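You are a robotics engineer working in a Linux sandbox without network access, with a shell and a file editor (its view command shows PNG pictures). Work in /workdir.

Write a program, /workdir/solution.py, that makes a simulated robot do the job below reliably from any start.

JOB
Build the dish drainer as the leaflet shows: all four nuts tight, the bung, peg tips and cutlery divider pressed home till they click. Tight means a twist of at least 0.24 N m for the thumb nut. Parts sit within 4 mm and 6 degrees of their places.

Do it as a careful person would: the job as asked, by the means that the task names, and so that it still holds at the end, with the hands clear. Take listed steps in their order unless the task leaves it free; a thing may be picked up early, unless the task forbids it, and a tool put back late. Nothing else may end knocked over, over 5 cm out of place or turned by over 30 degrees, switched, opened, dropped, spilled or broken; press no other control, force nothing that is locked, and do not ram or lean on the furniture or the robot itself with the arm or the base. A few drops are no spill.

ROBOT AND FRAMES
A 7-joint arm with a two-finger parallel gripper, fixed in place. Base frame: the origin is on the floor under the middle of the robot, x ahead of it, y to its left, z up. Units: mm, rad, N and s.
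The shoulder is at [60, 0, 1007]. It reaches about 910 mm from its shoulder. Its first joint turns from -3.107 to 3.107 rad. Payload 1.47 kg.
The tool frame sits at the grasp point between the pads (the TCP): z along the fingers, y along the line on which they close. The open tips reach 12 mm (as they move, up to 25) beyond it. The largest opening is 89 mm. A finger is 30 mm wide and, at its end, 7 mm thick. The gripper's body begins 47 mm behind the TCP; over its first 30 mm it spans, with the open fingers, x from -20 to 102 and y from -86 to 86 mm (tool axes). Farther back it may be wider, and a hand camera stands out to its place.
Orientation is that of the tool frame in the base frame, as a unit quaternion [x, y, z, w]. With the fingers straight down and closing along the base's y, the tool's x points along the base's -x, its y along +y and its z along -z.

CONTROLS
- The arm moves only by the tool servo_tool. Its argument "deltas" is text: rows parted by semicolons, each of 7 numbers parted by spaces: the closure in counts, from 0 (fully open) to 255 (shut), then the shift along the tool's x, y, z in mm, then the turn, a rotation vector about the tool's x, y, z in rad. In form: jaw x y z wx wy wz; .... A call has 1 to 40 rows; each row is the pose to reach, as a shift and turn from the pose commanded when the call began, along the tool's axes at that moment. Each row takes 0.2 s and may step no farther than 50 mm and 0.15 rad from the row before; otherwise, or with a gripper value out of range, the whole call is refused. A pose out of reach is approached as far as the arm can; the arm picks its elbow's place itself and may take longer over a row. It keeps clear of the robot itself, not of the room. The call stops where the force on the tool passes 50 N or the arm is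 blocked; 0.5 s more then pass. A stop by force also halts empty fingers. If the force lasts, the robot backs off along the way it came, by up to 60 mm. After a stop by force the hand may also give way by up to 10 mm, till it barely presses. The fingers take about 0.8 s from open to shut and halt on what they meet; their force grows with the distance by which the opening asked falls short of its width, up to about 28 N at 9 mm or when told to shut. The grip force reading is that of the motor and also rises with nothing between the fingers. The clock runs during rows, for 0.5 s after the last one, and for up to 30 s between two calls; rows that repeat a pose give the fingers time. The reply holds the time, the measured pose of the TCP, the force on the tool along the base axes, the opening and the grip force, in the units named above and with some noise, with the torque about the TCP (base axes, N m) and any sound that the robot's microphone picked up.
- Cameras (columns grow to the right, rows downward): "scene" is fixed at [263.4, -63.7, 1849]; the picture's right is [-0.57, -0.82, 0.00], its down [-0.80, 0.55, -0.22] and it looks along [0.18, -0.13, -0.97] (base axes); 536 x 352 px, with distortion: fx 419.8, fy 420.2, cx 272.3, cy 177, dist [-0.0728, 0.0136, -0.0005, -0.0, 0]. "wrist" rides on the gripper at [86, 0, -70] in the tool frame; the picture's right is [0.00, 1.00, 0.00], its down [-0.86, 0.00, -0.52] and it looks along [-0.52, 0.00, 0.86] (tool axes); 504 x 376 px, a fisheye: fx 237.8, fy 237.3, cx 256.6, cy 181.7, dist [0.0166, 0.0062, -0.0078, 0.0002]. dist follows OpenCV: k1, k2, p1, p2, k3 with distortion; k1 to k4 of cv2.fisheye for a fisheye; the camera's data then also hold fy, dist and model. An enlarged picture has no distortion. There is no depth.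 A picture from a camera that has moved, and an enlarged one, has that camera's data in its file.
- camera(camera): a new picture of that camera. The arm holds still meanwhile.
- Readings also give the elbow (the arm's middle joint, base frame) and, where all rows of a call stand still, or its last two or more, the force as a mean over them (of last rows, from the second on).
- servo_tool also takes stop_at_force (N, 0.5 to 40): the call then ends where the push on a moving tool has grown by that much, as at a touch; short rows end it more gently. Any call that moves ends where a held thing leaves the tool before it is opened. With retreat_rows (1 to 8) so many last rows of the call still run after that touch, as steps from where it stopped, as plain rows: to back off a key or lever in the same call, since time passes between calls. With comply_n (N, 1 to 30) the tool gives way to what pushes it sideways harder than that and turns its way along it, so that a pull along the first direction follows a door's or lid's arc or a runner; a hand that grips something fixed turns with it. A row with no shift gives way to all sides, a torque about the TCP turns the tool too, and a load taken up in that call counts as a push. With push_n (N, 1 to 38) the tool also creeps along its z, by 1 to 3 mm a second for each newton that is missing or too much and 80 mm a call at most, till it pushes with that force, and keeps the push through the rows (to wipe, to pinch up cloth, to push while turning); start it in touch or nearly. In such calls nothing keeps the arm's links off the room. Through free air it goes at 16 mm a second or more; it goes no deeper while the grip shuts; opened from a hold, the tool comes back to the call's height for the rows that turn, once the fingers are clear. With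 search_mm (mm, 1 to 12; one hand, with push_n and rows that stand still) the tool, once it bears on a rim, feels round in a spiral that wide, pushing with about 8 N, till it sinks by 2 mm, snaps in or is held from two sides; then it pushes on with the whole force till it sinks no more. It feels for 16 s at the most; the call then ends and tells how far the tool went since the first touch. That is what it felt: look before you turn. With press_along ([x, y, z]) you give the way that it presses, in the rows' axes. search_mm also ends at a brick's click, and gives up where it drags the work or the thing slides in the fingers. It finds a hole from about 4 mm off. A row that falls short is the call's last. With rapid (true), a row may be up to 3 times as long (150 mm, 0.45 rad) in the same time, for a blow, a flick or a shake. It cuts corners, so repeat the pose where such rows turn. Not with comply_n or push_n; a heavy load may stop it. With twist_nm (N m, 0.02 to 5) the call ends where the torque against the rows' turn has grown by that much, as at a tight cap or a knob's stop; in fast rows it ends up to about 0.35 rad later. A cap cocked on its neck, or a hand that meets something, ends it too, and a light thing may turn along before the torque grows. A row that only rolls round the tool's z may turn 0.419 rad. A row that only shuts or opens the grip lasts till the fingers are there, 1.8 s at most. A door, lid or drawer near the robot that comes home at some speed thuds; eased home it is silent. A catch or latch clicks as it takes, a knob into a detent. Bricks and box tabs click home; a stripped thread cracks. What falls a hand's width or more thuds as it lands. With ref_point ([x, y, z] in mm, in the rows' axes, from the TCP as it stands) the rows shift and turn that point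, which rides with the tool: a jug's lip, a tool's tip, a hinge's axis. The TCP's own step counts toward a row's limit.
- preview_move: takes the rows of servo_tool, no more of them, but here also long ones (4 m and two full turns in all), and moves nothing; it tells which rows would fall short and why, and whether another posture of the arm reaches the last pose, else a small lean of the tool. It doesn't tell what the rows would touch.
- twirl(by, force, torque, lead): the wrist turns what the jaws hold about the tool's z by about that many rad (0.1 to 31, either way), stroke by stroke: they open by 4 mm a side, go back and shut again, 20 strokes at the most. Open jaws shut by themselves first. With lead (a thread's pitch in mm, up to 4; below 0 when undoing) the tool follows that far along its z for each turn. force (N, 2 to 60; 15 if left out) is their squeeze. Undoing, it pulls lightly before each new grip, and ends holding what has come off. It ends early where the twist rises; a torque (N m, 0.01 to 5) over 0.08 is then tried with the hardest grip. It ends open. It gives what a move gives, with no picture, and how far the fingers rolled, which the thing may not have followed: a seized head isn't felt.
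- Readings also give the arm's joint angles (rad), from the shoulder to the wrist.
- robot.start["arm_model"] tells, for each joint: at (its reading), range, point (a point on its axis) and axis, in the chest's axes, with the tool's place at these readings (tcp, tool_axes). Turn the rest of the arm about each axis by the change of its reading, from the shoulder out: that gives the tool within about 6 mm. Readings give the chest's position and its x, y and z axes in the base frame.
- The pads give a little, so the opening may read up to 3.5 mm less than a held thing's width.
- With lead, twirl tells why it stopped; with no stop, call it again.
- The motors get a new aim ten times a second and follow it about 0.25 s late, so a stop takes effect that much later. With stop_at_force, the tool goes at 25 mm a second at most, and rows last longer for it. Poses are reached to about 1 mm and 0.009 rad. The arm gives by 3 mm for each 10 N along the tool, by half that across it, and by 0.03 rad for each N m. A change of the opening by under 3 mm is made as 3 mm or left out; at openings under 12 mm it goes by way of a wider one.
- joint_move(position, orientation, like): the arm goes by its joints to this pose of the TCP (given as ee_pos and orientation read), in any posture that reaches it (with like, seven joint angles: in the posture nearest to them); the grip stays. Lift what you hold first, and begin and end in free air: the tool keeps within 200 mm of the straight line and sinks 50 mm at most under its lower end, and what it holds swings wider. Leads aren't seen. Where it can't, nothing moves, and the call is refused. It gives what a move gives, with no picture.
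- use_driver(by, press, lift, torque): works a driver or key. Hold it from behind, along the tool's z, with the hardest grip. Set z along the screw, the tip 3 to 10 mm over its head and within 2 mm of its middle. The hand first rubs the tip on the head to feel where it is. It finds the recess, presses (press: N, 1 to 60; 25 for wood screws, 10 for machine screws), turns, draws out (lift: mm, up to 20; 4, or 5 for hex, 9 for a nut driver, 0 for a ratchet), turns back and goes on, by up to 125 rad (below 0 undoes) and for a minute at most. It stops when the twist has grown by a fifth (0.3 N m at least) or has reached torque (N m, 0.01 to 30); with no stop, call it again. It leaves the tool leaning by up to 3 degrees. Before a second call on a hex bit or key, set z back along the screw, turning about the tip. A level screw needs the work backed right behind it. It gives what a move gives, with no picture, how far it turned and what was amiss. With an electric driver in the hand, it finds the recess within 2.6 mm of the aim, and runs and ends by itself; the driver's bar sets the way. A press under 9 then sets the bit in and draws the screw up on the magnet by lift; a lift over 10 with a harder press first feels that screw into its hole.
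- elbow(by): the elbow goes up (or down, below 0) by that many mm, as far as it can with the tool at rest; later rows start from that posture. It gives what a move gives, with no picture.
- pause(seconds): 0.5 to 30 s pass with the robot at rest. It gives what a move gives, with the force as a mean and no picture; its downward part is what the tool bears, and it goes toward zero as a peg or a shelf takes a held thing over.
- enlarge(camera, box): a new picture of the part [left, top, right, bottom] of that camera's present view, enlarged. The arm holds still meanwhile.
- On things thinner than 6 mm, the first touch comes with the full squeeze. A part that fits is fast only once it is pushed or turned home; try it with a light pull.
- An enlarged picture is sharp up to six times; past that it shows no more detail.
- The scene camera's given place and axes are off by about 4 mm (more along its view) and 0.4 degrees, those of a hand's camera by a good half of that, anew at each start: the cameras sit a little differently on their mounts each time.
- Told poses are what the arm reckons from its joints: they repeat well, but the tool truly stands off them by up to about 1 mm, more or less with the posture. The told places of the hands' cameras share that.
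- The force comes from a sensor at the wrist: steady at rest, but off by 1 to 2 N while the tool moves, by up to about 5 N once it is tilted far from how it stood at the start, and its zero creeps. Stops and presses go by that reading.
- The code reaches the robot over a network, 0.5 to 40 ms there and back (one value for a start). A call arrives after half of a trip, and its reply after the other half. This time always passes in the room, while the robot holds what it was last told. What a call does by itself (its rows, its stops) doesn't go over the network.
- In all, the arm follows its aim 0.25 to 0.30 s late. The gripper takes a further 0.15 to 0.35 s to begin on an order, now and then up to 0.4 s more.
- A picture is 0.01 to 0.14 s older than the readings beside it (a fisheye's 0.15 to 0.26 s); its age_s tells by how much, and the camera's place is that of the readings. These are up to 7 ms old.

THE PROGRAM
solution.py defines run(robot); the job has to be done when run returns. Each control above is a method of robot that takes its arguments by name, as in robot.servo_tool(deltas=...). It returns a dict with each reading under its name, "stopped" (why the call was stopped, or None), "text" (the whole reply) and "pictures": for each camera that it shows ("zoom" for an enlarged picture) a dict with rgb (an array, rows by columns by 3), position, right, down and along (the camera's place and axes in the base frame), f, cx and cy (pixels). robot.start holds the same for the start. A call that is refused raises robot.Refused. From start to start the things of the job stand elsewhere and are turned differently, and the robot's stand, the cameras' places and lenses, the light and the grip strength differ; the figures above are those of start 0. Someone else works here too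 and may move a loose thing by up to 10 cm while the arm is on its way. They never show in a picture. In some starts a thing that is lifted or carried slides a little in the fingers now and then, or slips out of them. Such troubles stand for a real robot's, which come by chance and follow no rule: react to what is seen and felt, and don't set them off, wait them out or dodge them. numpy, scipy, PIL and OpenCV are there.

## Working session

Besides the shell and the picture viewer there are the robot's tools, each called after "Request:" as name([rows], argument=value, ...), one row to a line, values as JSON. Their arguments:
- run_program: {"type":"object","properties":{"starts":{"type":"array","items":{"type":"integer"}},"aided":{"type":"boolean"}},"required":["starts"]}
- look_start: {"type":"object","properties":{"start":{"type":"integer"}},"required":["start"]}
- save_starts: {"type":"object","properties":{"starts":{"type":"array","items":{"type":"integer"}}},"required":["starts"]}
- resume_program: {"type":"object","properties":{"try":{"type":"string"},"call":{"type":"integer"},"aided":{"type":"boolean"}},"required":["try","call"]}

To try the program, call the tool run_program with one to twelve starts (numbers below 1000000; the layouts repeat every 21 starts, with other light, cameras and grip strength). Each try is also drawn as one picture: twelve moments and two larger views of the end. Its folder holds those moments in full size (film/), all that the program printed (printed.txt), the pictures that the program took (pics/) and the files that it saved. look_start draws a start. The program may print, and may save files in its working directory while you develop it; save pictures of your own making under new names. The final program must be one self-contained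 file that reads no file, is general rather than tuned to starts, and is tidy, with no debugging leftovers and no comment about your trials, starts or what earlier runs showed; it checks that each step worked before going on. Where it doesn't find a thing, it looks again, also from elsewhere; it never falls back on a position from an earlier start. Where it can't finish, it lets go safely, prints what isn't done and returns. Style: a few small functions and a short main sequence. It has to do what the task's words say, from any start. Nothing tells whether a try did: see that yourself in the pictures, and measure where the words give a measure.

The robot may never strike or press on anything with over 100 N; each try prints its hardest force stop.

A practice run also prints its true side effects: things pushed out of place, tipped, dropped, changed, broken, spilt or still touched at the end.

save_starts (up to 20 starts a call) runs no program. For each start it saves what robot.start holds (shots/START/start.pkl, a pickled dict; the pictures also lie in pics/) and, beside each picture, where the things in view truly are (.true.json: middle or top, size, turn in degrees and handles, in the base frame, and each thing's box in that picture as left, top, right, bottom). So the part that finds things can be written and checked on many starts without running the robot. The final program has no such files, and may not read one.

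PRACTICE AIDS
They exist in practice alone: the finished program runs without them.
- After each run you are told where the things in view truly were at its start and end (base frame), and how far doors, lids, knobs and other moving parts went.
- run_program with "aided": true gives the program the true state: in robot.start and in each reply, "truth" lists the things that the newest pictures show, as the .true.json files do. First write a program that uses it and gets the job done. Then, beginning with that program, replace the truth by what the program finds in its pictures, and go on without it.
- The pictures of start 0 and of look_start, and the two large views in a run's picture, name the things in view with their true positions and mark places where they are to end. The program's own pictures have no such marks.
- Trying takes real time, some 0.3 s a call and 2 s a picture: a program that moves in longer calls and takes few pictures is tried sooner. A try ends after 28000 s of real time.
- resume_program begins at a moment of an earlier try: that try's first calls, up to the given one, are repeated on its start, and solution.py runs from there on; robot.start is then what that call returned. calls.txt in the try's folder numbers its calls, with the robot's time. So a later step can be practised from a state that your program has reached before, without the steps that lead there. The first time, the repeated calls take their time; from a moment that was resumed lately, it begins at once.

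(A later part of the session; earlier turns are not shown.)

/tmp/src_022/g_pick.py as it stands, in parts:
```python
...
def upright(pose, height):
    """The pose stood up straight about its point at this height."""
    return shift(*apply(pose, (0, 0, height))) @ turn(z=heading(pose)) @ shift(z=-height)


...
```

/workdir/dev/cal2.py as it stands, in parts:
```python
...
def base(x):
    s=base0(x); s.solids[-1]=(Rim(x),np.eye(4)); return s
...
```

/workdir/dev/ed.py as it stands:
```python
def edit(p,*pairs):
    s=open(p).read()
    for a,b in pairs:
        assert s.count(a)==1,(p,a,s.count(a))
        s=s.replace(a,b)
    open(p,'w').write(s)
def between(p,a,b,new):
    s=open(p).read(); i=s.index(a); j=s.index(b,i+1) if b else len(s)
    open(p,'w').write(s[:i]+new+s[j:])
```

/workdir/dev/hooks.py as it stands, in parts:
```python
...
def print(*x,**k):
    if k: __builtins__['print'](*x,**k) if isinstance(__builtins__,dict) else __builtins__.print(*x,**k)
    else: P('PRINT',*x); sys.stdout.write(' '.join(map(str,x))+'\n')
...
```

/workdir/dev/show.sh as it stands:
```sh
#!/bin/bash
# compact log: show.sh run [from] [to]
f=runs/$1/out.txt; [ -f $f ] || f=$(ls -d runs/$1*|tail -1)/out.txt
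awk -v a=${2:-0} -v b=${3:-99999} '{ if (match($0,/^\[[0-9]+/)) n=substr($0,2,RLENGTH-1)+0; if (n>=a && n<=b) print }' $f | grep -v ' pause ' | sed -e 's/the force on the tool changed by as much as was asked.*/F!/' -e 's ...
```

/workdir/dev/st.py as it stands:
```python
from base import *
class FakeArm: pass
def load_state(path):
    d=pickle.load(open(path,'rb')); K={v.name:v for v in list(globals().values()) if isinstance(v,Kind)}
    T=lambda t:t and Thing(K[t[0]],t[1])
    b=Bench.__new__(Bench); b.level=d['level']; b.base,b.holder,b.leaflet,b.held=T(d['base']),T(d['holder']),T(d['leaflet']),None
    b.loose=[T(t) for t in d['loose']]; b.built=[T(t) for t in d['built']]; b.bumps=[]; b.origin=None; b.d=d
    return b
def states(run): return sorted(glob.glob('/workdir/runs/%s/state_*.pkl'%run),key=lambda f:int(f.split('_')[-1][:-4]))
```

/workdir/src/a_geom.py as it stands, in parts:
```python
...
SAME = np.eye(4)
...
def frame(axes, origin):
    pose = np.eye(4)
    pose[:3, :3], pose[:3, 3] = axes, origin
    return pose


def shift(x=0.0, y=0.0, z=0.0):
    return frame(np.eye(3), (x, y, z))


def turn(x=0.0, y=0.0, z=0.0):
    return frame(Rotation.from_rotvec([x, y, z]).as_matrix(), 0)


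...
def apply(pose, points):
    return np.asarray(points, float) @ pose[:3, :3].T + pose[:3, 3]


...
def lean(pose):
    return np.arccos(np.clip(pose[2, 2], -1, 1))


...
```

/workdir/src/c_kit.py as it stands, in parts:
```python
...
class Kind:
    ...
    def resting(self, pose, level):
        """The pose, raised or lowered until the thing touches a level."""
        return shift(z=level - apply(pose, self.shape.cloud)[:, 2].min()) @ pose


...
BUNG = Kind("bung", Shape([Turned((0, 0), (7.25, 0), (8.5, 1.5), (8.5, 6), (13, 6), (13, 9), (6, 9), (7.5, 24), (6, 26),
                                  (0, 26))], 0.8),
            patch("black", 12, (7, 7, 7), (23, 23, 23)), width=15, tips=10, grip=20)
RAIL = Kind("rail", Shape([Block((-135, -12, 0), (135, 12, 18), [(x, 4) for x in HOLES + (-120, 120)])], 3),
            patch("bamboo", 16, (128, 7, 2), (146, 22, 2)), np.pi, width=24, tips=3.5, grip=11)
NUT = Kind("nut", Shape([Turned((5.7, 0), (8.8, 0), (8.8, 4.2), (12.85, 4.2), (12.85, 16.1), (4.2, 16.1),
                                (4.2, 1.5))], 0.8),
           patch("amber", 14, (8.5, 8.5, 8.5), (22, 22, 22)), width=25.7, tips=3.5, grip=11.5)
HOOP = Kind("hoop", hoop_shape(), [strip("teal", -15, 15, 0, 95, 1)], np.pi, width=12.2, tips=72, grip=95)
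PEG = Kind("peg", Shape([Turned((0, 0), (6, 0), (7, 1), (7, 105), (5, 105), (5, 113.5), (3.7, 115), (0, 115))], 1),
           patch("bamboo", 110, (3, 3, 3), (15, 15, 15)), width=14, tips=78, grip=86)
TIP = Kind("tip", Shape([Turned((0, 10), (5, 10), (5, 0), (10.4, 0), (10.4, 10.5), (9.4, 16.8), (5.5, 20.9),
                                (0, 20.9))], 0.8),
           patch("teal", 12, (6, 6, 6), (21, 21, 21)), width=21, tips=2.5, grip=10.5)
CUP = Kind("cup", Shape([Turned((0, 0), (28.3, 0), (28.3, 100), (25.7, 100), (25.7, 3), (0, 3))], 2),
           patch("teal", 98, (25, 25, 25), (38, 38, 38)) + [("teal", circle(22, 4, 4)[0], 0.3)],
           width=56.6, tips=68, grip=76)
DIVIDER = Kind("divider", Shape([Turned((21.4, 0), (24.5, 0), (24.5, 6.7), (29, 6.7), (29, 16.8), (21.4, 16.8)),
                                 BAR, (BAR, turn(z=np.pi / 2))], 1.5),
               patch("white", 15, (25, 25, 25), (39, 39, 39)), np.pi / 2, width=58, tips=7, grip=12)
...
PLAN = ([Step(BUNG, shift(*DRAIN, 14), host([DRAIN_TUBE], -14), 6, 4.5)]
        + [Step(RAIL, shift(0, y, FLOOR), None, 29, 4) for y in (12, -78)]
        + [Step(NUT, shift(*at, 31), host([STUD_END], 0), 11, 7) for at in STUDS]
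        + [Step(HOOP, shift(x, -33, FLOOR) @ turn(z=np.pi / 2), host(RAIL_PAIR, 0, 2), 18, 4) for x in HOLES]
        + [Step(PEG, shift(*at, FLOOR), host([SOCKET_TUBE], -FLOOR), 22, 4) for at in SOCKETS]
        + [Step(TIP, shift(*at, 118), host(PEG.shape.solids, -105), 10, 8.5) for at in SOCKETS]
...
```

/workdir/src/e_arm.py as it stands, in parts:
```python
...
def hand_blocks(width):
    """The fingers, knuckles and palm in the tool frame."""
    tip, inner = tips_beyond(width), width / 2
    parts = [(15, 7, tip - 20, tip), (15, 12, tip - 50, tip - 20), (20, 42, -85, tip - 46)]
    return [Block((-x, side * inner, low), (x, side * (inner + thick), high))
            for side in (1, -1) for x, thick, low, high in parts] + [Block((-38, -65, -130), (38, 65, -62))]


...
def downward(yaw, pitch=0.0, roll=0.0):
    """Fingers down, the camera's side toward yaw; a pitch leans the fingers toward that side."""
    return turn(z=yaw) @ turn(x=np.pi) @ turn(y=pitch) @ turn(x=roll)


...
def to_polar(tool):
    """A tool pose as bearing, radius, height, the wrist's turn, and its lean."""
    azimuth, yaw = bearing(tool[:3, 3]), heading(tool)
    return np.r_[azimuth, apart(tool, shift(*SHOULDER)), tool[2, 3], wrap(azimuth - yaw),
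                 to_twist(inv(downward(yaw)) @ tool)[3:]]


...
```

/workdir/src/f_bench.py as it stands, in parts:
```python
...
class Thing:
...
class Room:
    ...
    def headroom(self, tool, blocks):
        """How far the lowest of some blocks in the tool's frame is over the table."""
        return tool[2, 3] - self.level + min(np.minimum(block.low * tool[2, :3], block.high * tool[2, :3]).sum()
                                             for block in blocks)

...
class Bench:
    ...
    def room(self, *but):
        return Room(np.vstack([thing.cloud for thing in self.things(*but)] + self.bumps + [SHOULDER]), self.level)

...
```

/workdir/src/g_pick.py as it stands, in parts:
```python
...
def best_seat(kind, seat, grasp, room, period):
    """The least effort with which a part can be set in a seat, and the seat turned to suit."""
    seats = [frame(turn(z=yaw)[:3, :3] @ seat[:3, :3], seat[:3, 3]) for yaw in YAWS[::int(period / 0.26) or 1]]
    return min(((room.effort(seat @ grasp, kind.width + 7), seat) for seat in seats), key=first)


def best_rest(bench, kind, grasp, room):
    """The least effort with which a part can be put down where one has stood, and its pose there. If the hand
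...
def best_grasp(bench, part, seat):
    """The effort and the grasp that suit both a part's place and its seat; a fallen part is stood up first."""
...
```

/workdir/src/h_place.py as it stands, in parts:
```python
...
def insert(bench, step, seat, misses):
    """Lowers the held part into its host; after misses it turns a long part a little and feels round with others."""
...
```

```bash
cd /workdir; grep -E 'PRINT|TWIST|CAL|EXAMINE|REST|end$|chose|fit ' runs/024_start20/out.txt | cut -c1-200; cat /tmp/plan.txt
```

```text
[311 0]    chose nut [ 292. -226.  740.] polar [324.15   0.54  -0.     0.  ] at [ 0.  0. 29.] 0.7s
[315 470]    chose nut [ 290. -229.  740.] polar [324.53   0.    -0.     0.  ] at [ 0.  0. 28.] 0.7s
[318 474]    fit sight NUT [2] 0.44 at [ 291.2 -228.8  739.9] d [1.29 0.23 0.  ] [-0. -0.  0.] 0.1s
[327 481]    EXAMINE nut [ 290. -229.] (array([ 289.5, -226.7,  756. ]), 'lean 180', True) 13.2s None
[327 481] PRINT trying again: the nut is not as it was
[327 481]    chose nut [ 289. -227.  756.] polar [322.61   0.63   0.    -0.  ] at [  0.   0. -10.] 3.0s
[330 500]    chose nut [ 289. -227.  756.] polar [322.61   0.63   0.    -0.  ] at [  0.   0. -10.] 2.9s
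[333 506]    fit sight NUT [4] 0.71 at [ 289.49 -227.37  756.01] d [-0.01 -0.66 -0.02] [ 0.55 -0.63  0.03] 0.1s
[340 514]    fit sight_held NUT [5] 0.69 at [ 288.36 -226.96  779.45] d [-0.27  0.25 -0.07] [ 0.03  0.08 -0.  ] 0.1s
[340 514]    fit sight_held NUT [6] 0.67 at [ 288.41 -227.25  779.73] d [-0.22 -0.03  0.21] [-0.1   0.02 -0.  ] 0.1s
[340 514]    fit sight_held NUT [7] 0.72 at [ 288.35 -226.83  779.22] d [-0.28  0.39 -0.31] [ 0.41  0.58 -0.01] 0.4s
[340 514]    REST 81.9 [309. -21. 756.] lean 180 polar [250.77  -0.08  -0.    -0.  ]
[344 520]    fit sight_held NUT [8] 0.68 at [309.2  -20.94 786.11] d [ 0.18  0.21 -0.05] [ 0.12  0.19 -0.  ] 0.1s
[344 520]    fit sight_held NUT [9] 0.69 at [309.1  -20.93 785.99] d [ 0.08  0.21 -0.17] [ 0.22  0.34 -0.  ] 0.1s
[344 520]    fit sight_held NUT [10] 0.69 at [309.15 -20.92 785.93] d [ 0.13  0.23 -0.22] [ 0.77  1.07 -0.01] 0.4s
[349 528]    chose nut [309. -21. 756.] polar [250.04   0.08  -0.     0.  ] at [  0.  -0. -10.] 2.8s
[353 534]    chose nut [309. -21. 756.] polar [250.04   0.08  -0.     0.  ] at [  0.  -0. -10.] 2.9s
[356 540]    fit sight NUT [12] 0.75 at [308.48 -21.05 756.18] d [-0.7  -0.12  0.16] [-0.41 -0.2  -0.06] 0.1s
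[362 547]    fit sight_held NUT [13] 0.65 at [308.77 -20.88 780.37] d [ 0.33 -0.15 -0.31] [-0.09 -0.04 -0.  ] 0.1s
[362 547]    fit sight_held NUT [14] 0.67 at [308.42 -20.84 779.98] d [-0.02 -0.11 -0.7 ] [-0.    0.01  0.  ] 0.1s
[362 547]    fit sight_held NUT [15] 0.71 at [307.94 -20.82 779.22] d [-0.5  -0.1  -1.46] [0.68 1.86 0.01] 0.4s
[362 547]    REST 81.9 [309. -21. 756.] lean 180 polar [249.93  -0.08  -0.    -0.  ]
[366 552]    fit sight_held NUT [16] 0.67 at [308.73 -21.3  785.87] d [-0.06 -0.08 -0.1 ] [-0.05  0.13  0.  ] 0.1s
[366 552]    fit sight_held NUT [17] 0.67 at [308.8  -21.31 785.94] d [ 0.01 -0.09 -0.03] [-0.07  0.08  0.  ] 0.1s
[366 552]    fit sight_held NUT [18] 0.72 at [308.07 -21.35 784.96] d [-0.73 -0.13 -1.01] [ 0.83  2.15 -0.  ] 0.4s
[370 559]    chose nut [309. -21. 756.] polar [250.06  -0.14   0.     0.  ] at [  0.   0. -10.] 2.8s
[374 565]    chose nut [309. -21. 756.] polar [250.06  -0.14   0.     0.  ] at [  0.   0. -10.] 2.8s
[377 571]    fit sight NUT [20] 0.72 at [309.34 -20.93 755.88] d [ 0.16 -0.   -0.14] [-0.17 -0.42  0.  ] 0.1s
[384 578]    fit sight_held NUT [21] 0.70 at [308.98 -20.96 779.46] d [-0.06 -0.22 -0.12] [0.07 0.25 0.  ] 0.1s
[384 578]    fit sight_held NUT [22] 0.69 at [309.09 -20.93 779.57] d [ 0.05 -0.19 -0.01] [ 0.06  0.18 -0.  ] 0.1s
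[384 578]    fit sight_held NUT [23] 0.74 at [308.83 -21.01 779.07] d [-0.21 -0.26 -0.51] [0.6  1.61 0.01] 0.4s
[384 578]    REST 81.9 [309. -21. 756.] lean 180 polar [251.16  -0.08  -0.     0.  ]
[388 582]    fit sight_held NUT [24] 0.69 at [308.85 -21.1  786.43] d [-0.17  0.09  0.07] [0.18 0.29 0.  ] 0.1s
[388 582]    fit sight_held NUT [25] 0.67 at [309.08 -21.14 786.64] d [0.06 0.05 0.28] [0.06 0.3  0.  ] 0.1s
[388 582]    fit sight_held NUT [26] 0.70 at [308.81 -21.05 786.32] d [-0.21  0.15 -0.05] [ 0.64  0.84 -0.  ] 0.4s
[392 589]    chose nut [309. -21. 756.] polar [250.     0.08   0.     0.  ] at [  0.  -0. -10.] 2.8s
[396 595]    chose nut [309. -21. 756.] polar [250.     0.08   0.     0.  ] at [  0.  -0. -10.] 2.7s
[399 601]    fit sight NUT [28] 0.75 at [309.7  -20.97 756.15] d [ 0.52 -0.04  0.09] [-0.06 -0.54  0.01] 0.1s
[406 608]    fit sight_held NUT [29] 0.66 at [309.9  -21.03 780.09] d [ 0.87 -0.39 -0.36] [-0.02  0.13  0.  ] 0.1s
[406 608]    fit sight_held NUT [30] 0.67 at [309.13 -20.82 779.23] d [ 0.1  -0.18 -1.22] [ 0.21  0.58 -0.  ] 0.1s
[406 608]    fit sight_held NUT [31] 0.69 at [309.46 -20.86 779.47] d [ 0.42 -0.22 -0.98] [ 0.44  0.93 -0.01] 0.4s
[406 608]    REST 82.0 [309. -21. 756.] lean 180 polar [249.05  -0.08   0.     0.  ]
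[410 613]    fit sight_held NUT [32] 0.68 at [308.74 -21.01 786.25] d [-0.18  0.06 -0.04] [ 0.01  0.1  -0.  ] 0.1s
[410 613]    fit sight_held NUT [33] 0.66 at [308.92 -21.01 786.44] d [0.   0.06 0.15] [-0.02  0.02 -0.  ] 0.1s
[410 613]    fit sight_held NUT [34] 0.70 at [308.81 -21.07 786.08] d [-0.1   0.01 -0.21] [0.29 1.83 0.01] 0.4s
[414 620]    chose nut [309. -21. 756.] polar [250.02  -0.08   0.    -0.  ] at [  0.  -0. -10.] 2.7s
[418 626]    chose nut [309. -21. 756.] polar [250.02  -0.08   0.    -0.  ] at [  0.  -0. -10.] 3.0s
[421 632]    fit sight NUT [36] 0.73 at [309.18 -20.84 756.  ] d [ 0.    0.09 -0.04] [ 0.06 -0.48 -0.02] 0.1s
[428 640]    fit sight_held NUT [37] 0.70 at [308.91 -20.57 780.31] d [-0.27 -0.25  0.01] [-0.15  0.11 -0.  ] 0.1s
[428 640]    fit sight_held NUT [38] 0.68 at [309.17 -20.56 780.58] d [-0.01 -0.24  0.28] [-0.16  0.01 -0.  ] 0.1s
[428 640]    fit sight_held NUT [39] 0.72 at [308.88 -20.6  780.23] d [-0.3  -0.27 -0.08] [-0.12  0.5   0.  ] 0.4s
[428 640]    REST 81.9 [309. -21. 756.] lean 180 polar [249.87  -0.08   0.     0.  ]
[432 645]    fit sight_held NUT [40] 0.67 at [308.67 -21.08 785.7 ] d [-0.04 -0.01 -0.01] [ 0.09  0.1  -0.  ] 0.1s
[432 645]    fit sight_held NUT [41] 0.67 at [308.74 -21.06 785.76] d [0.03 0.01 0.05] [0.16 0.09 0.  ] 0.1s
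[432 645]    fit sight_held NUT [42] 0.70 at [308.86 -21.11 785.63] d [ 0.15 -0.04 -0.08] [0.48 1.64 0.  ] 0.4s
[437 652]    chose nut [309. -21. 756.] polar [250.05  -0.07   0.     0.  ] at [  0.   0. -10.] 3.0s
[441 659]    chose nut [309. -21. 756.] polar [250.05  -0.07   0.     0.  ] at [  0.   0. -10.] 3.3s
[444 665]    fit sight NUT [44] 0.72 at [310.51 -21.15 756.08] d [ 1.34 -0.22  0.04] [-0.06 -0.39  0.01] 0.1s
[450 672]    fit sight_held NUT [45] 0.69 at [310.61 -21.29 780.63] d [ 0.32 -0.07 -0.25] [ 0.06  0.09 -0.  ] 0.1s
[450 672]    fit sight_held NUT [46] 0.70 at [310.32 -21.31 780.34] d [ 0.03 -0.1  -0.54] [ 0.01  0.16 -0.  ] 0.1s
[450 672]    fit sight_held NUT [47] 0.71 at [310.54 -21.32 780.3 ] d [ 0.25 -0.1  -0.58] [ 0.35  1.36 -0.  ] 0.4s
[450 672]    REST 81.9 [309. -21. 756.] lean 180 polar [249.88  -0.08  -0.     0.  ]
[454 676]    fit sight_held NUT [48] 0.66 at [309.01 -20.83 786.01] d [-0.04  0.04 -0.02] [-0.02  0.14 -0.  ] 0.1s
[454 676]    fit sight_held NUT [49] 0.67 at [309.07 -20.89 786.07] d [ 0.02 -0.02  0.04] [-0.19  0.18  0.  ] 0.1s
[454 676]    fit sight_held NUT [50] 0.67 at [308.94 -20.79 785.91] d [-0.11  0.08 -0.12] [ 0.19  0.34 -0.  ] 0.4s
[458 683]    chose nut [309. -21. 756.] polar [250.04   0.09   0.    -0.  ] at [  0.  -0. -10.] 3.1s
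[462 690]    chose nut [309. -21. 756.] polar [250.04   0.09   0.    -0.  ] at [  0.  -0. -10.] 3.0s
[465 696]    fit sight NUT [52] 0.76 at [309.87 -20.91 756.1 ] d [0.69 0.02 0.07] [-0.1   0.27 -0.03] 0.1s
[471 703]    fit sight_held NUT [53] 0.64 at [309.1  -20.56 779.84] d [-0.24  0.06 -0.06] [-0.06 -0.3   0.  ] 0.1s
[471 703]    fit sight_held NUT [54] 0.63 at [309.32 -20.53 780.  ] d [-0.02  0.1   0.11] [ 0.01 -0.18  0.  ] 0.1s
[471 703]    fit sight_held NUT [55] 0.69 at [308.12 -20.42 778.74] d [-1.22  0.2  -1.16] [ 0.29  0.97 -0.01] 0.4s
[471 703]    REST 81.9 [309. -21. 756.] lean 180 polar [250.18  -0.08  -0.    -0.  ]
[475 708]    fit sight_held NUT [56] 0.61 at [308.66 -20.75 785.96] d [-0.06 -0.08 -0.08] [-0.03  0.13  0.  ] 0.1s
[475 708]    fit sight_held NUT [57] 0.59 at [308.73 -20.74 786.03] d [ 0.02 -0.07 -0.01] [-0.03  0.09 -0.  ] 0.1s
[475 708]    fit sight_held NUT [58] 0.68 at [307.92 -20.83 785.03] d [-0.8  -0.15 -1.01] [ 0.35  1.97 -0.01] 0.3s
[479 714]    chose nut [309. -21. 756.] polar [250.02   0.09   0.    -0.  ] at [  0.   0. -10.] 3.0s
[483 721]    chose nut [309. -21. 756.] polar [250.02   0.09   0.    -0.  ] at [  0.   0. -10.] 3.0s
[486 727]    fit sight NUT [60] 0.73 at [309.98 -21.   756.08] d [ 0.8  -0.07  0.04] [-0.15 -0.53  0.02] 0.1s
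[492 733]    fit sight_held NUT [61] 0.69 at [309.64 -20.77 780.14] d [-0.41 -0.01  0.16] [0.19 0.32 0.  ] 0.1s
[492 733]    fit sight_held NUT [62] 0.67 at [310.07 -20.82 780.57] d [ 0.01 -0.06  0.59] [0.18 0.14 0.  ] 0.1s
[492 733]    fit sight_held NUT [63] 0.70 at [309.9  -20.82 780.16] d [-0.15 -0.06  0.18] [0.02 1.74 0.  ] 0.4s
[492 733]    REST 81.9 [309. -21. 756.] lean 180 polar [249.76  -0.08   0.    -0.  ]
[496 738]    fit sight_held NUT [64] 0.69 at [308.97 -20.74 786.22] d [ 0.05  0.09 -0.02] [-0.14  0.41 -0.  ] 0.1s
[496 738]    fit sight_held NUT [65] 0.68 at [309.   -20.73 786.25] d [0.08 0.1  0.01] [-0.08  0.37 -0.  ] 0.1s
[496 738]    fit sight_held NUT [66] 0.71 at [309.01 -20.72 786.04] d [ 0.09  0.11 -0.19] [-0.15  1.97 -0.02] 0.4s
[501 746]    chose nut [309. -21. 756.] polar [250.01   0.03   0.     0.  ] at [  0.  -0. -10.] 3.2s
[505 753]    chose nut [309. -21. 756.] polar [250.01   0.03   0.     0.  ] at [  0.  -0. -10.] 2.9s
[508 758]    fit sight NUT [68] 0.75 at [309.33 -20.55 756.29] d [0.15 0.39 0.21] [-0.3  -0.52  0.08] 0.1s
[514 765]    fit sight_held NUT [69] 0.66 at [309.54 -20.57 779.5 ] d [ 0.35  0.02 -0.29] [ 0.16  0.18 -0.  ] 0.1s
[514 765]    fit sight_held NUT [70] 0.68 at [309.24 -20.54 779.17] d [ 0.04  0.06 -0.62] [ 0.21  0.23 -0.  ] 0.1s
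[514 765]    fit sight_held NUT [71] 0.71 at [309.21 -20.54 778.9 ] d [ 0.02  0.06 -0.88] [-0.08  1.64 -0.01] 0.4s
[514 765]    REST 81.9 [309. -21. 756.] lean 179 polar [249.66  -0.08   0.    -0.  ]
[518 770]    fit sight_held NUT [72] 0.66 at [309.22 -20.73 786.24] d [-0.21  0.05 -0.05] [ 0.01  0.06 -0.  ] 0.1s
[518 770]    fit sight_held NUT [73] 0.65 at [309.46 -20.82 786.44] d [ 0.03 -0.04  0.15] [-0.22  0.12  0.  ] 0.1s
[518 770]    fit sight_held NUT [74] 0.70 at [309.03 -20.68 785.92] d [-0.4   0.1  -0.37] [ 0.02  1.16 -0.02] 0.3s
[523 778]    chose nut [309. -21. 756.] polar [249.94  -0.12  -0.    -0.  ] at [  0.  -0. -10.] 3.1s
[527 785]    chose nut [309. -21. 756.] polar [249.94  -0.12  -0.    -0.  ] at [  0.  -0. -10.] 3.2s
[530 791]    fit sight NUT [76] 0.75 at [309.73 -20.99 756.09] d [ 0.55 -0.06 -0.05] [ 0.15 -0.64 -0.01] 0.1s
[536 797]    fit sight_held NUT [77] 0.67 at [309.88 -21.05 779.47] d [ 0.25 -0.18 -0.03] [ 0.03 -0.07  0.  ] 0.1s
[536 797]    fit sight_held NUT [78] 0.70 at [309.65 -21.06 779.22] d [ 0.02 -0.19 -0.27] [0.03 0.09 0.  ] 0.1s
[536 797]    fit sight_held NUT [79] 0.70 at [309.94 -21.13 779.38] d [ 0.32 -0.26 -0.11] [-0.37  0.56  0.01] 0.4s
[536 797]    REST 81.9 [309. -21. 756.] lean 180 polar [249.55  -0.08  -0.     0.  ]
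[540 802]    fit sight_held NUT [80] 0.67 at [308.83 -21.3  785.93] d [ 0.08 -0.05  0.07] [-0.32  0.39  0.  ] 0.1s
[540 802]    fit sight_held NUT [81] 0.67 at [308.82 -21.28 785.95] d [ 0.07 -0.04  0.09] [-0.25  0.31  0.  ] 0.1s
[540 802]    fit sight_held NUT [82] 0.68 at [308.85 -21.32 785.83] d [ 0.1  -0.08 -0.03] [-0.47  1.54  0.02] 0.4s
[544 809]    chose nut [309. -21. 756.] polar [249.99  -0.14   0.    -0.  ] at [  0.   0. -10.] 3.0s
[548 816]    chose nut [309. -21. 756.] polar [249.99  -0.14   0.    -0.  ] at [  0.   0. -10.] 2.9s
[551 821]    fit sight NUT [84] 0.74 at [308.84 -20.95 756.14] d [-0.34 -0.02  0.06] [ 0.05 -0.67  0.02] 0.1s
[557 828]    fit sight_held NUT [85] 0.69 at [309.07 -20.72 780.07] d [ 0.74  0.01 -0.36] [-0.06  0.17 -0.  ] 0.1s
[557 828]    fit sight_held NUT [86] 0.72 at [308.42 -20.81 779.4 ] d [ 0.09 -0.09 -1.04] [-0.16  0.43  0.  ] 0.1s
[557 828]    fit sight_held NUT [87] 0.74 at [308.63 -20.81 779.45] d [ 0.3  -0.09 -0.99] [-0.34  1.38  0.01] 0.4s
[557 828]    REST 81.9 [309. -21. 756.] lean 180 polar [249.79  -0.08  -0.    -0.  ]
[561 833]    fit sight_held NUT [88] 0.66 at [308.61 -20.75 785.89] d [-0.27 -0.04  0.02] [-0.    0.38 -0.  ] 0.1s
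[561 833]    fit sight_held NUT [89] 0.67 at [309.   -20.89 786.18] d [ 0.11 -0.17  0.31] [-0.28  0.54  0.01] 0.1s
[561 833]    fit sight_held NUT [90] 0.69 at [308.56 -20.76 785.63] d [-0.33 -0.05 -0.24] [-0.17  2.17  0.  ] 0.4s
[566 841]    chose nut [309. -21. 756.] polar [249.97   0.01   0.     0.  ] at [  0.   0. -10.] 2.9s
[570 847]    chose nut [309. -21. 756.] polar [249.97   0.01   0.     0.  ] at [  0.   0. -10.] 2.8s
[573 852]    fit sight NUT [92] 0.76 at [308.69 -20.42 756.11] d [-0.49  0.51  0.01] [-0.03 -0.78  0.01] 0.1s
[580 860]    fit sight_held NUT [93] 0.66 at [308.75 -20.39 779.95] d [ 0.39 -0.06 -0.25] [0.07 0.09 0.  ] 0.1s
[580 860]    fit sight_held NUT [94] 0.68 at [308.39 -20.36 779.57] d [ 0.03 -0.03 -0.64] [0.1  0.18 0.  ] 0.1s
[580 860]    fit sight_held NUT [95] 0.70 at [308.21 -20.27 779.32] d [-0.15  0.06 -0.88] [ 0.17  0.87 -0.  ] 0.4s
[580 860]    REST 81.9 [309. -21. 756.] lean 180 polar [250.01  -0.08   0.     0.  ]
[584 865]    fit sight_held NUT [96] 0.67 at [308.84 -21.19 786.27] d [-0.3  -0.13  0.02] [-0.13  0.2   0.  ] 0.1s
[584 865]    fit sight_held NUT [97] 0.66 at [309.16 -21.17 786.57] d [ 0.02 -0.11  0.32] [-0.1   0.06 -0.  ] 0.1s
[584 865]    fit sight_held NUT [98] 0.69 at [308.96 -21.18 786.14] d [-0.18 -0.12 -0.11] [-0.45  2.05 -0.01] 0.4s
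[589 873]    chose nut [309. -21. 756.] polar [249.97  -0.02   0.    -0.  ] at [  0.   0. -10.] 3.0s
[593 879]    chose nut [309. -21. 756.] polar [249.97  -0.02   0.    -0.  ] at [  0.   0. -10.] 3.0s
[596 885]    fit sight NUT [100] 0.74 at [309.96 -21.13 756.17] d [ 0.78 -0.2   0.07] [ 0.12 -0.6   0.08] 0.1s
[603 892]    fit sight_held NUT [101] 0.64 at [309.69 -21.77 779.85] d [-0.21 -0.08 -0.22] [-0.13  0.06 -0.  ] 0.1s
[603 892]    fit sight_held NUT [102] 0.63 at [309.86 -21.81 780.04] d [-0.04 -0.11 -0.03] [ 0.05 -0.14  0.  ] 0.1s
[603 892]    fit sight_held NUT [103] 0.69 at [308.92 -21.7  779.01] d [-0.98 -0.01 -1.06] [-0.18  0.94 -0.  ] 0.5s
[603 892]    REST 81.9 [309. -21. 756.] lean 180 polar [250.66  -0.08  -0.    -0.  ]
[607 897]    fit sight_held NUT [104] 0.66 at [308.42 -20.72 786.04] d [-0.1  -0.01 -0.12] [-0.09  0.16 -0.  ] 0.1s
[607 897]    fit sight_held NUT [105] 0.67 at [308.53 -20.76 786.15] d [ 0.   -0.05 -0.01] [-0.09 -0.01  0.  ] 0.1s
[607 897]    fit sight_held NUT [106] 0.68 at [307.73 -20.66 785.23] d [-0.79  0.05 -0.93] [-0.35  1.6  -0.  ] 0.4s
[611 904]    chose nut [309. -21. 756.] polar [249.96  -0.12   0.     0.  ] at [  0.   0. -10.] 2.9s
[615 911]    chose nut [309. -21. 756.] polar [249.96  -0.12   0.     0.  ] at [  0.   0. -10.] 2.7s
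[618 916]    fit sight NUT [108] 0.74 at [309.23 -21.04 755.99] d [ 0.05 -0.11 -0.11] [ 0.31 -0.75  0.06] 0.1s
[624 923]    fit sight_held NUT [109] 0.67 at [309.28 -21.13 780.06] d [-0.06 -0.21 -0.14] [-0.09  0.15 -0.  ] 0.1s
[624 923]    fit sight_held NUT [110] 0.66 at [309.35 -21.13 780.14] d [ 0.01 -0.21 -0.05] [-0.16 -0.05 -0.  ] 0.1s
[624 923]    fit sight_held NUT [111] 0.70 at [308.98 -21.13 779.53] d [-0.37 -0.21 -0.67] [-0.24  1.61 -0.01] 0.5s
[624 923]    REST 81.9 [309. -21. 756.] lean 179 polar [249.69  -0.08   0.     0.  ]
[626 926] PRINT trying again: the nut slipped out of the fingers
[626 926]    chose nut [309. -21. 740.] polar [250.06  -0.08   0.    -0.  ] at [ 0.  0. 28.] 0.7s
[629 929]    chose nut [319. -85. 740.] polar [272.68  -0.06  -0.    -0.  ] at [ 0.  0. 28.] 0.6s
[632 933]    fit sight NUT [113] 0.79 at [318.35 -85.85 739.9 ] d [-0.61 -0.47 -0.  ] [ 0. -0.  0.] 0.1s
[640 942]    fit sight_fixture BASE [114] 0.68 at [472.08 -45.46 739.94] d [-1.44 -0.8   0.04] [-0.02  0.22  0.18] 0.2s
[643 944]    fit sight_held NUT [115] 0.63 at [ 393.93 -166.42  801.91] d [-0.29  0.07 -0.3 ] [ 0.01 -0.2   0.  ] 0.1s
[643 944]    fit sight_held NUT [116] 0.60 at [ 394.22 -166.57  802.17] d [ 0.   -0.08 -0.03] [ 0.04 -0.23 -0.  ] 0.1s
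[643 944]    fit sight_held NUT [117] 0.67 at [ 393.67 -166.29  801.6 ] d [-0.54  0.2  -0.6 ] [-0.02 -0.21  0.  ] 0.3s
[644 944]    fit sight_seat ? [118] 0.85 at [ 394.86 -166.    770.9 ] d [ 0.28 -0.21  0.  ] [ 0.  0. -0.] 0.1s
[686 1006]    TWIST 0.41
[690 1009]    fit inspect NUT [119] 0.67 at [ 393.63 -165.32  770.21] d [-1.23  0.68 -0.69] [-0.13 -0.59 -0.  ] 0.1s
[690 1009] end
018_start0: bung 5 p-0.15; rail 9 p-0.15 off; hoop 6 r0.12; hoop 6 p-0.15 r0.12; peg 5 p0.15; peg 6 p0.30; peg 8 p0.45; tip 8 p0.45
018_start4: rail 6 p0.15; peg 5 p0.15
018_start6: nut?; hoop 6 r0.12; hoop 6 p-0.15 r0.12; peg 5 p0.15; peg 7 p0.30; peg 8 p0.45; tip 10 p0.60
020_start12: peg 5 p0.15; tip 8 p0.30; tip 10 p0.60; tip 11 p0.60; divider 7 p0.30
020_start13: peg 5 p0.15; tip 7 p0.30; tip 10 p0.60
020_start14: peg 5 p0.15; peg 6 p0.30; tip 6 p0.15; tip 10 p0.60
020_start15: peg 5 p0.15; tip 8 p0.45
020_start18: rail 7 p0.30
022_start1: peg 5 p0.15; cup 5 p0.15
022_start10: bung?; peg 6 p0.15; tip 7 p0.30
022_start11: peg 5 p0.15; peg 6 p0.30; tip 5 p0.15
022_start16: nut?; peg 5 p0.15; tip 10 p0.60; cup 9 p0.60
022_start17: bung 5 p0.15; nut 5 p-0.15; hoop 6 p-0.15 r0.12; peg 5 p0.15; peg 7 p0.30; tip 13 p0.90
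022_start19: peg 6 p0.30; peg 7 p0.30; peg 7 p0.30
022_start2: hoop 6 p-0.15 r0.12; peg 6 p0.15; peg 7 p0.30; tip 7 p0.30; tip 9 p0.60
022_start20: rail 8 off
022_start3: hoop 6 p-0.15 r0.12; peg 6 p0.15; peg 6 p0.30; peg 8 p0.45; tip 6 p0.15; tip 5 p0.15; tip 10 p0.60; cup 5 p0.15; divider 5 p0.15
022_start5: peg 5 p0.15; tip 8 p0.45; tip 8 p0.45
022_start7: peg 6 p0.15; peg 6 p0.30; peg 7 p0.45; tip 6 p0.30
022_start9: peg 6 p0.15; tip 8 p0.45; tip 11 p0.75; divider 10 p0.60
```

```bash
cd /workdir; cat > /tmp/e.py <<'EOF'
import sys; sys.path.insert(0,'/workdir/dev')
from ed import *
between('/workdir/src/g_pick.py','def best_rest','def best_grasp','''def best_rest(bench, kind, grasp, room):
    """The least effort with which a part can be put down where one has stood, and its pose there. If the hand
    cannot lean far enough, a squat part is left to settle, and one that is upside down is laid on its side."""
    across = turn(z=np.pi / 2 - np.arctan2(grasp[1, 1], grasp[0, 1]))
    tilts = [(10, 0.3)] * int(kind.top < 30) + [(30, np.pi / 2)] * int(grasp[2, 2] > 0.3)
    lies = [(drawback, turn(y=way * tilt) @ across) for drawback, tilt in tilts for way in (1, -1) if not kind.long]
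    lies += [(0, SAME), (100, frame((downward(0) @ inv(grasp))[:3, :3], 0))]
    options = [(np.inf, None)]
    for place, (drawback, lie) in itertools.product(bench.places, lies):
        rest = kind.resting(upright(place.pose, 0) @ lie, place.pose[2, 3])
        gap = max(2 - room.headroom(rest @ grasp, hand_blocks(kind.width + 7)), 0)  # the fingers are down first
        if place.kind in (kind, RAIL) and gap < 12:
            cost, rest = best_seat(kind, shift(z=gap) @ rest, grasp, room, np.pi * kind.long)
            points = apply(rest, kind.shape.cloud)
            if room.tree.query(points[points[:, 2] > points[:, 2].mean()])[0].min() > 6:
                drawback += 2 * gap + 80 * (kind is HOOP and place.kind is RAIL)
                options.append((cost + drawback, shift(z=-gap) @ rest))
    return min(options, key=first)


''')
EOF
python3 /tmp/e.py; cat > /tmp/t1.py <<'EOF'
import sys; sys.path.insert(0,'/workdir/dev')
from st import *
b=load_state('/workdir/runs/022_start20/state_311.pkl'); b0=load_state('/workdir/runs/022_start20/state_29.pkl')
b.loose=[p for p in b.loose if not(p.kind is NUT and p.pose[0,3]<300)]
for kind,step in ((NUT,PLAN[6]),(TIP,PLAN[15]),(BUNG,PLAN[0]),(DIVIDER,PLAN[-1]),(CUP,PLAN[-2]),(PEG,PLAN[12]),(HOOP,PLAN[7]),(RAIL,PLAN[1])):
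  b.places=[t for t in b0.loose if t.kind is RAIL or t.kind is kind and (kind is not NUT or t.pose[1,3]>-100)][:3]
  for tilt in (np.pi,np.pi/2):
    if tilt>2 and kind in (PEG,HOOP): continue
    p=Thing(kind,kind.resting(shift(500,210,0)@turn(z=0.7)@turn(x=tilt)@inv(kind.middle),b.level),True)
    t=time.time(); c,g=best_grasp(b,p,b.base.pose@step.seat); t=time.time()-t
    if g is None: print(kind.name,tilt,'none'); continue
    c2,r=best_rest(b,kind,g,b.room(p))
    print(kind.name,round(tilt,1),'%.0f'%(c+200),to_polar(p.pose@g)[[1,3,4,5]],'->',r is not None and ('%.0f'%c2,r[:3,3].round(),round(np.degrees(lean(r))),to_polar(r@g)[[1,3,4,5]],'%.1f'%b.room().headroom(r@g,hand_blocks(kind.width+7))),'%.1fs'%t)
EOF
python3 /tmp/t1.py
```

```text
nut 3.1 53 [477.55   0.54  -0.     1.05] -> ('46', array([492., 161., 753.]), 90, array([472.03,  -0.19,   0.  ,  -0.52]), '-4.2') 2.0s
nut 1.6 20 [491.56  -1.86  -0.     1.05] -> ('13', array([309., -21., 743.]), 17, array([258.91,  -0.08,   0.  ,  -0.22]), '2.6') 4.0s
tip 3.1 59 [477.55   0.54  -0.     1.05] -> ('53', array([492., 161., 750.]), 90, array([467.32,  -0.19,   0.  ,  -0.52]), '-7.3') 1.9s
tip 1.6 21 [490.62  -1.85  -0.     1.05] -> ('13', array([492., 161., 743.]), 17, array([470.48,  -0.19,   0.  ,  -0.22]), '1.7') 4.0s
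bung 3.1 54 [477.55   0.54  -0.     1.05] -> ('47', array([492., 161., 753.]), 90, array([462.31,  -0.2 ,   0.  ,  -0.52]), '-4.7') 1.9s
bung 1.6 11 [492.57  -1.86  -0.     1.05] -> ('4', array([492., 161., 740.]), 0, array([477.52,  -0.19,   0.  ,  -0.52]), '2.5') 4.5s
divider 3.1 40 [488.22   0.01   0.    -0.55] -> ('36', array([509., 265., 769.]), 90, array([511.81,  -0.51,   0.  ,   1.02]), '6.5') 2.3s
divider 1.6 19 [489.49  -1.84   0.     0.75] -> ('14', array([492., 161., 747.]), 17, array([471.61,  -0.45,   0.  ,  -0.52]), '2.9') 3.8s
cup 3.1 46 [486.65   0.01   0.    -0.45] -> ('43', array([492., 161., 768.]), 90, array([465.51,   1.33,  -0.  ,   1.12]), '5.1') 2.5s
cup 1.6 10 [493.88   1.27   0.    -0.3 ] -> ('7', array([509., 265., 740.]), 0, array([505.7 ,  -0.24,  -0.  ,   1.27]), '52.8') 4.0s
peg 1.6 105 [494.93   1.26   0.    -0.3 ] -> ('102', array([ 557., -344.,  750.]), 73, array([667.06,  -0.52,  -0.  ,   0.  ]), '32.1') 5.7s
hoop 1.5707963267948966 none
rail 3.1 104 [487.54  -0.25   0.     0.  ] -> ('102', array([492., 161., 758.]), 180, array([461.38,   0.33,   0.  ,  -0.  ]), '2.1') 0.1s
rail 1.6 105 [488.05  -0.26   0.     0.  ] -> ('103', array([492., 161., 752.]), 90, array([457.98,   0.3 ,   0.  ,  -0.  ]), '3.6') 0.0s
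```

```bash
cd /workdir; grep -H "slipped" runs/*/printed.txt | sed 's/printed.txt:.*: //' ; grep -H "moved in the" runs/*/printed.txt | sed 's/printed.txt:.*: //' | uniq -c; cat dev/around.sh; dev/around.sh 024_start20 slipped 1 4 0 | cut -c1-220;  dev/around.sh 022_start20 slipped 1 6 0 | cut -c1-220
```

```text
runs/020_start16/the rail slipped out of the fingers
runs/020_start18/the hoop slipped out of the fingers
runs/020_start7/the hoop slipped out of the fingers
runs/020_start9/the rail slipped out of the fingers
runs/020_start9/the hoop slipped out of the fingers
runs/022_start20/the nut slipped out of the fingers
runs/024_start20/the nut slipped out of the fingers
#!/bin/bash
# around.sh run pattern nth before after
d=$(ls -d runs/$1|tail -1); n=$(grep "$2" $d/out.txt | sed -n "${3}p" | sed -e 's/^\[\([0-9]*\).*/\1/')
W=${W:-170} dev/show.sh $1 $((n-$4)) $((n+$5)) | sed -E -e 's/servo ([0-9]+) ([0-9]+) [-0-9. e]* (\{|>)/s\1 \2 \3/' -e 's/ T [-0-9.]*//' 
[622 922]    s4 255 > 309.2 -20.9 790.2 F 0.0 -0.2 -1.0 w 26.0
[624 923]    fit sight_held NUT [109] 0.67 at [309.28 -21.13 780.06] d [-0.06 -0.21 -0.14] [-0.09  0.15 -0.  ] 0.1s
[624 923]    fit sight_held NUT [110] 0.66 at [309.35 -21.13 780.14] d [ 0.01 -0.21 -0.05] [-0.16 -0.05 -0.  ] 0.1s
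[624 923]    fit sight_held NUT [111] 0.70 at [308.98 -21.13 779.53] d [-0.37 -0.21 -0.67] [-0.24  1.61 -0.01] 0.5s
[624 923]    REST 81.9 [309. -21. 756.] lean 179 polar [249.69  -0.08   0.     0.  ]
[625 925]    s3 255 > 322.9 -22.0 889.8 F -0.1 -0.3 -0.4 w 0.0 stopped in row 3: the held thing left the tool; the commanded pose is 
[626 926] PRINT trying again: the nut slipped out of the fingers
[626 926]    chose nut [309. -21. 740.] polar [250.06  -0.08   0.    -0.  ] at [ 0.  0. 28.] 0.7s
[127 183]    s1 135 > 320.2 -244.9 785.7 F 0.0 -0.2 -0.2 w 41.6
[128 185]    s4 135 {'stop_at_force': 8} > 319.8 -244.7 768.6 F 0.1 -0.2 0.2 w 41.6
[129 186]    s1 255 > 320.4 -245.3 768.6 F 0.3 0.0 0.1 w 25.2
[130 188]    s3 255 > 320.3 -245.6 793.2 F -0.2 -0.2 -0.4 w 25.2
[131 189]    s3 255 > 320.2 -245.2 909.6 F -0.3 -0.1 0.1 w 22.8 heard: thud
[132 190]    s13 255 > 327.5 -239.5 910.4 F 0.2 -0.4 0.0 w 0.0 stopped in row 1: the held thing left the tool; the commanded
[133 191] PRINT trying again: the nut slipped out of the fingers
[133 191]    chose nut [ 320. -245.  740.] polar [357.34  -0.49   0.     0.  ] at [ 0.  0. 28.] 3.0s
```

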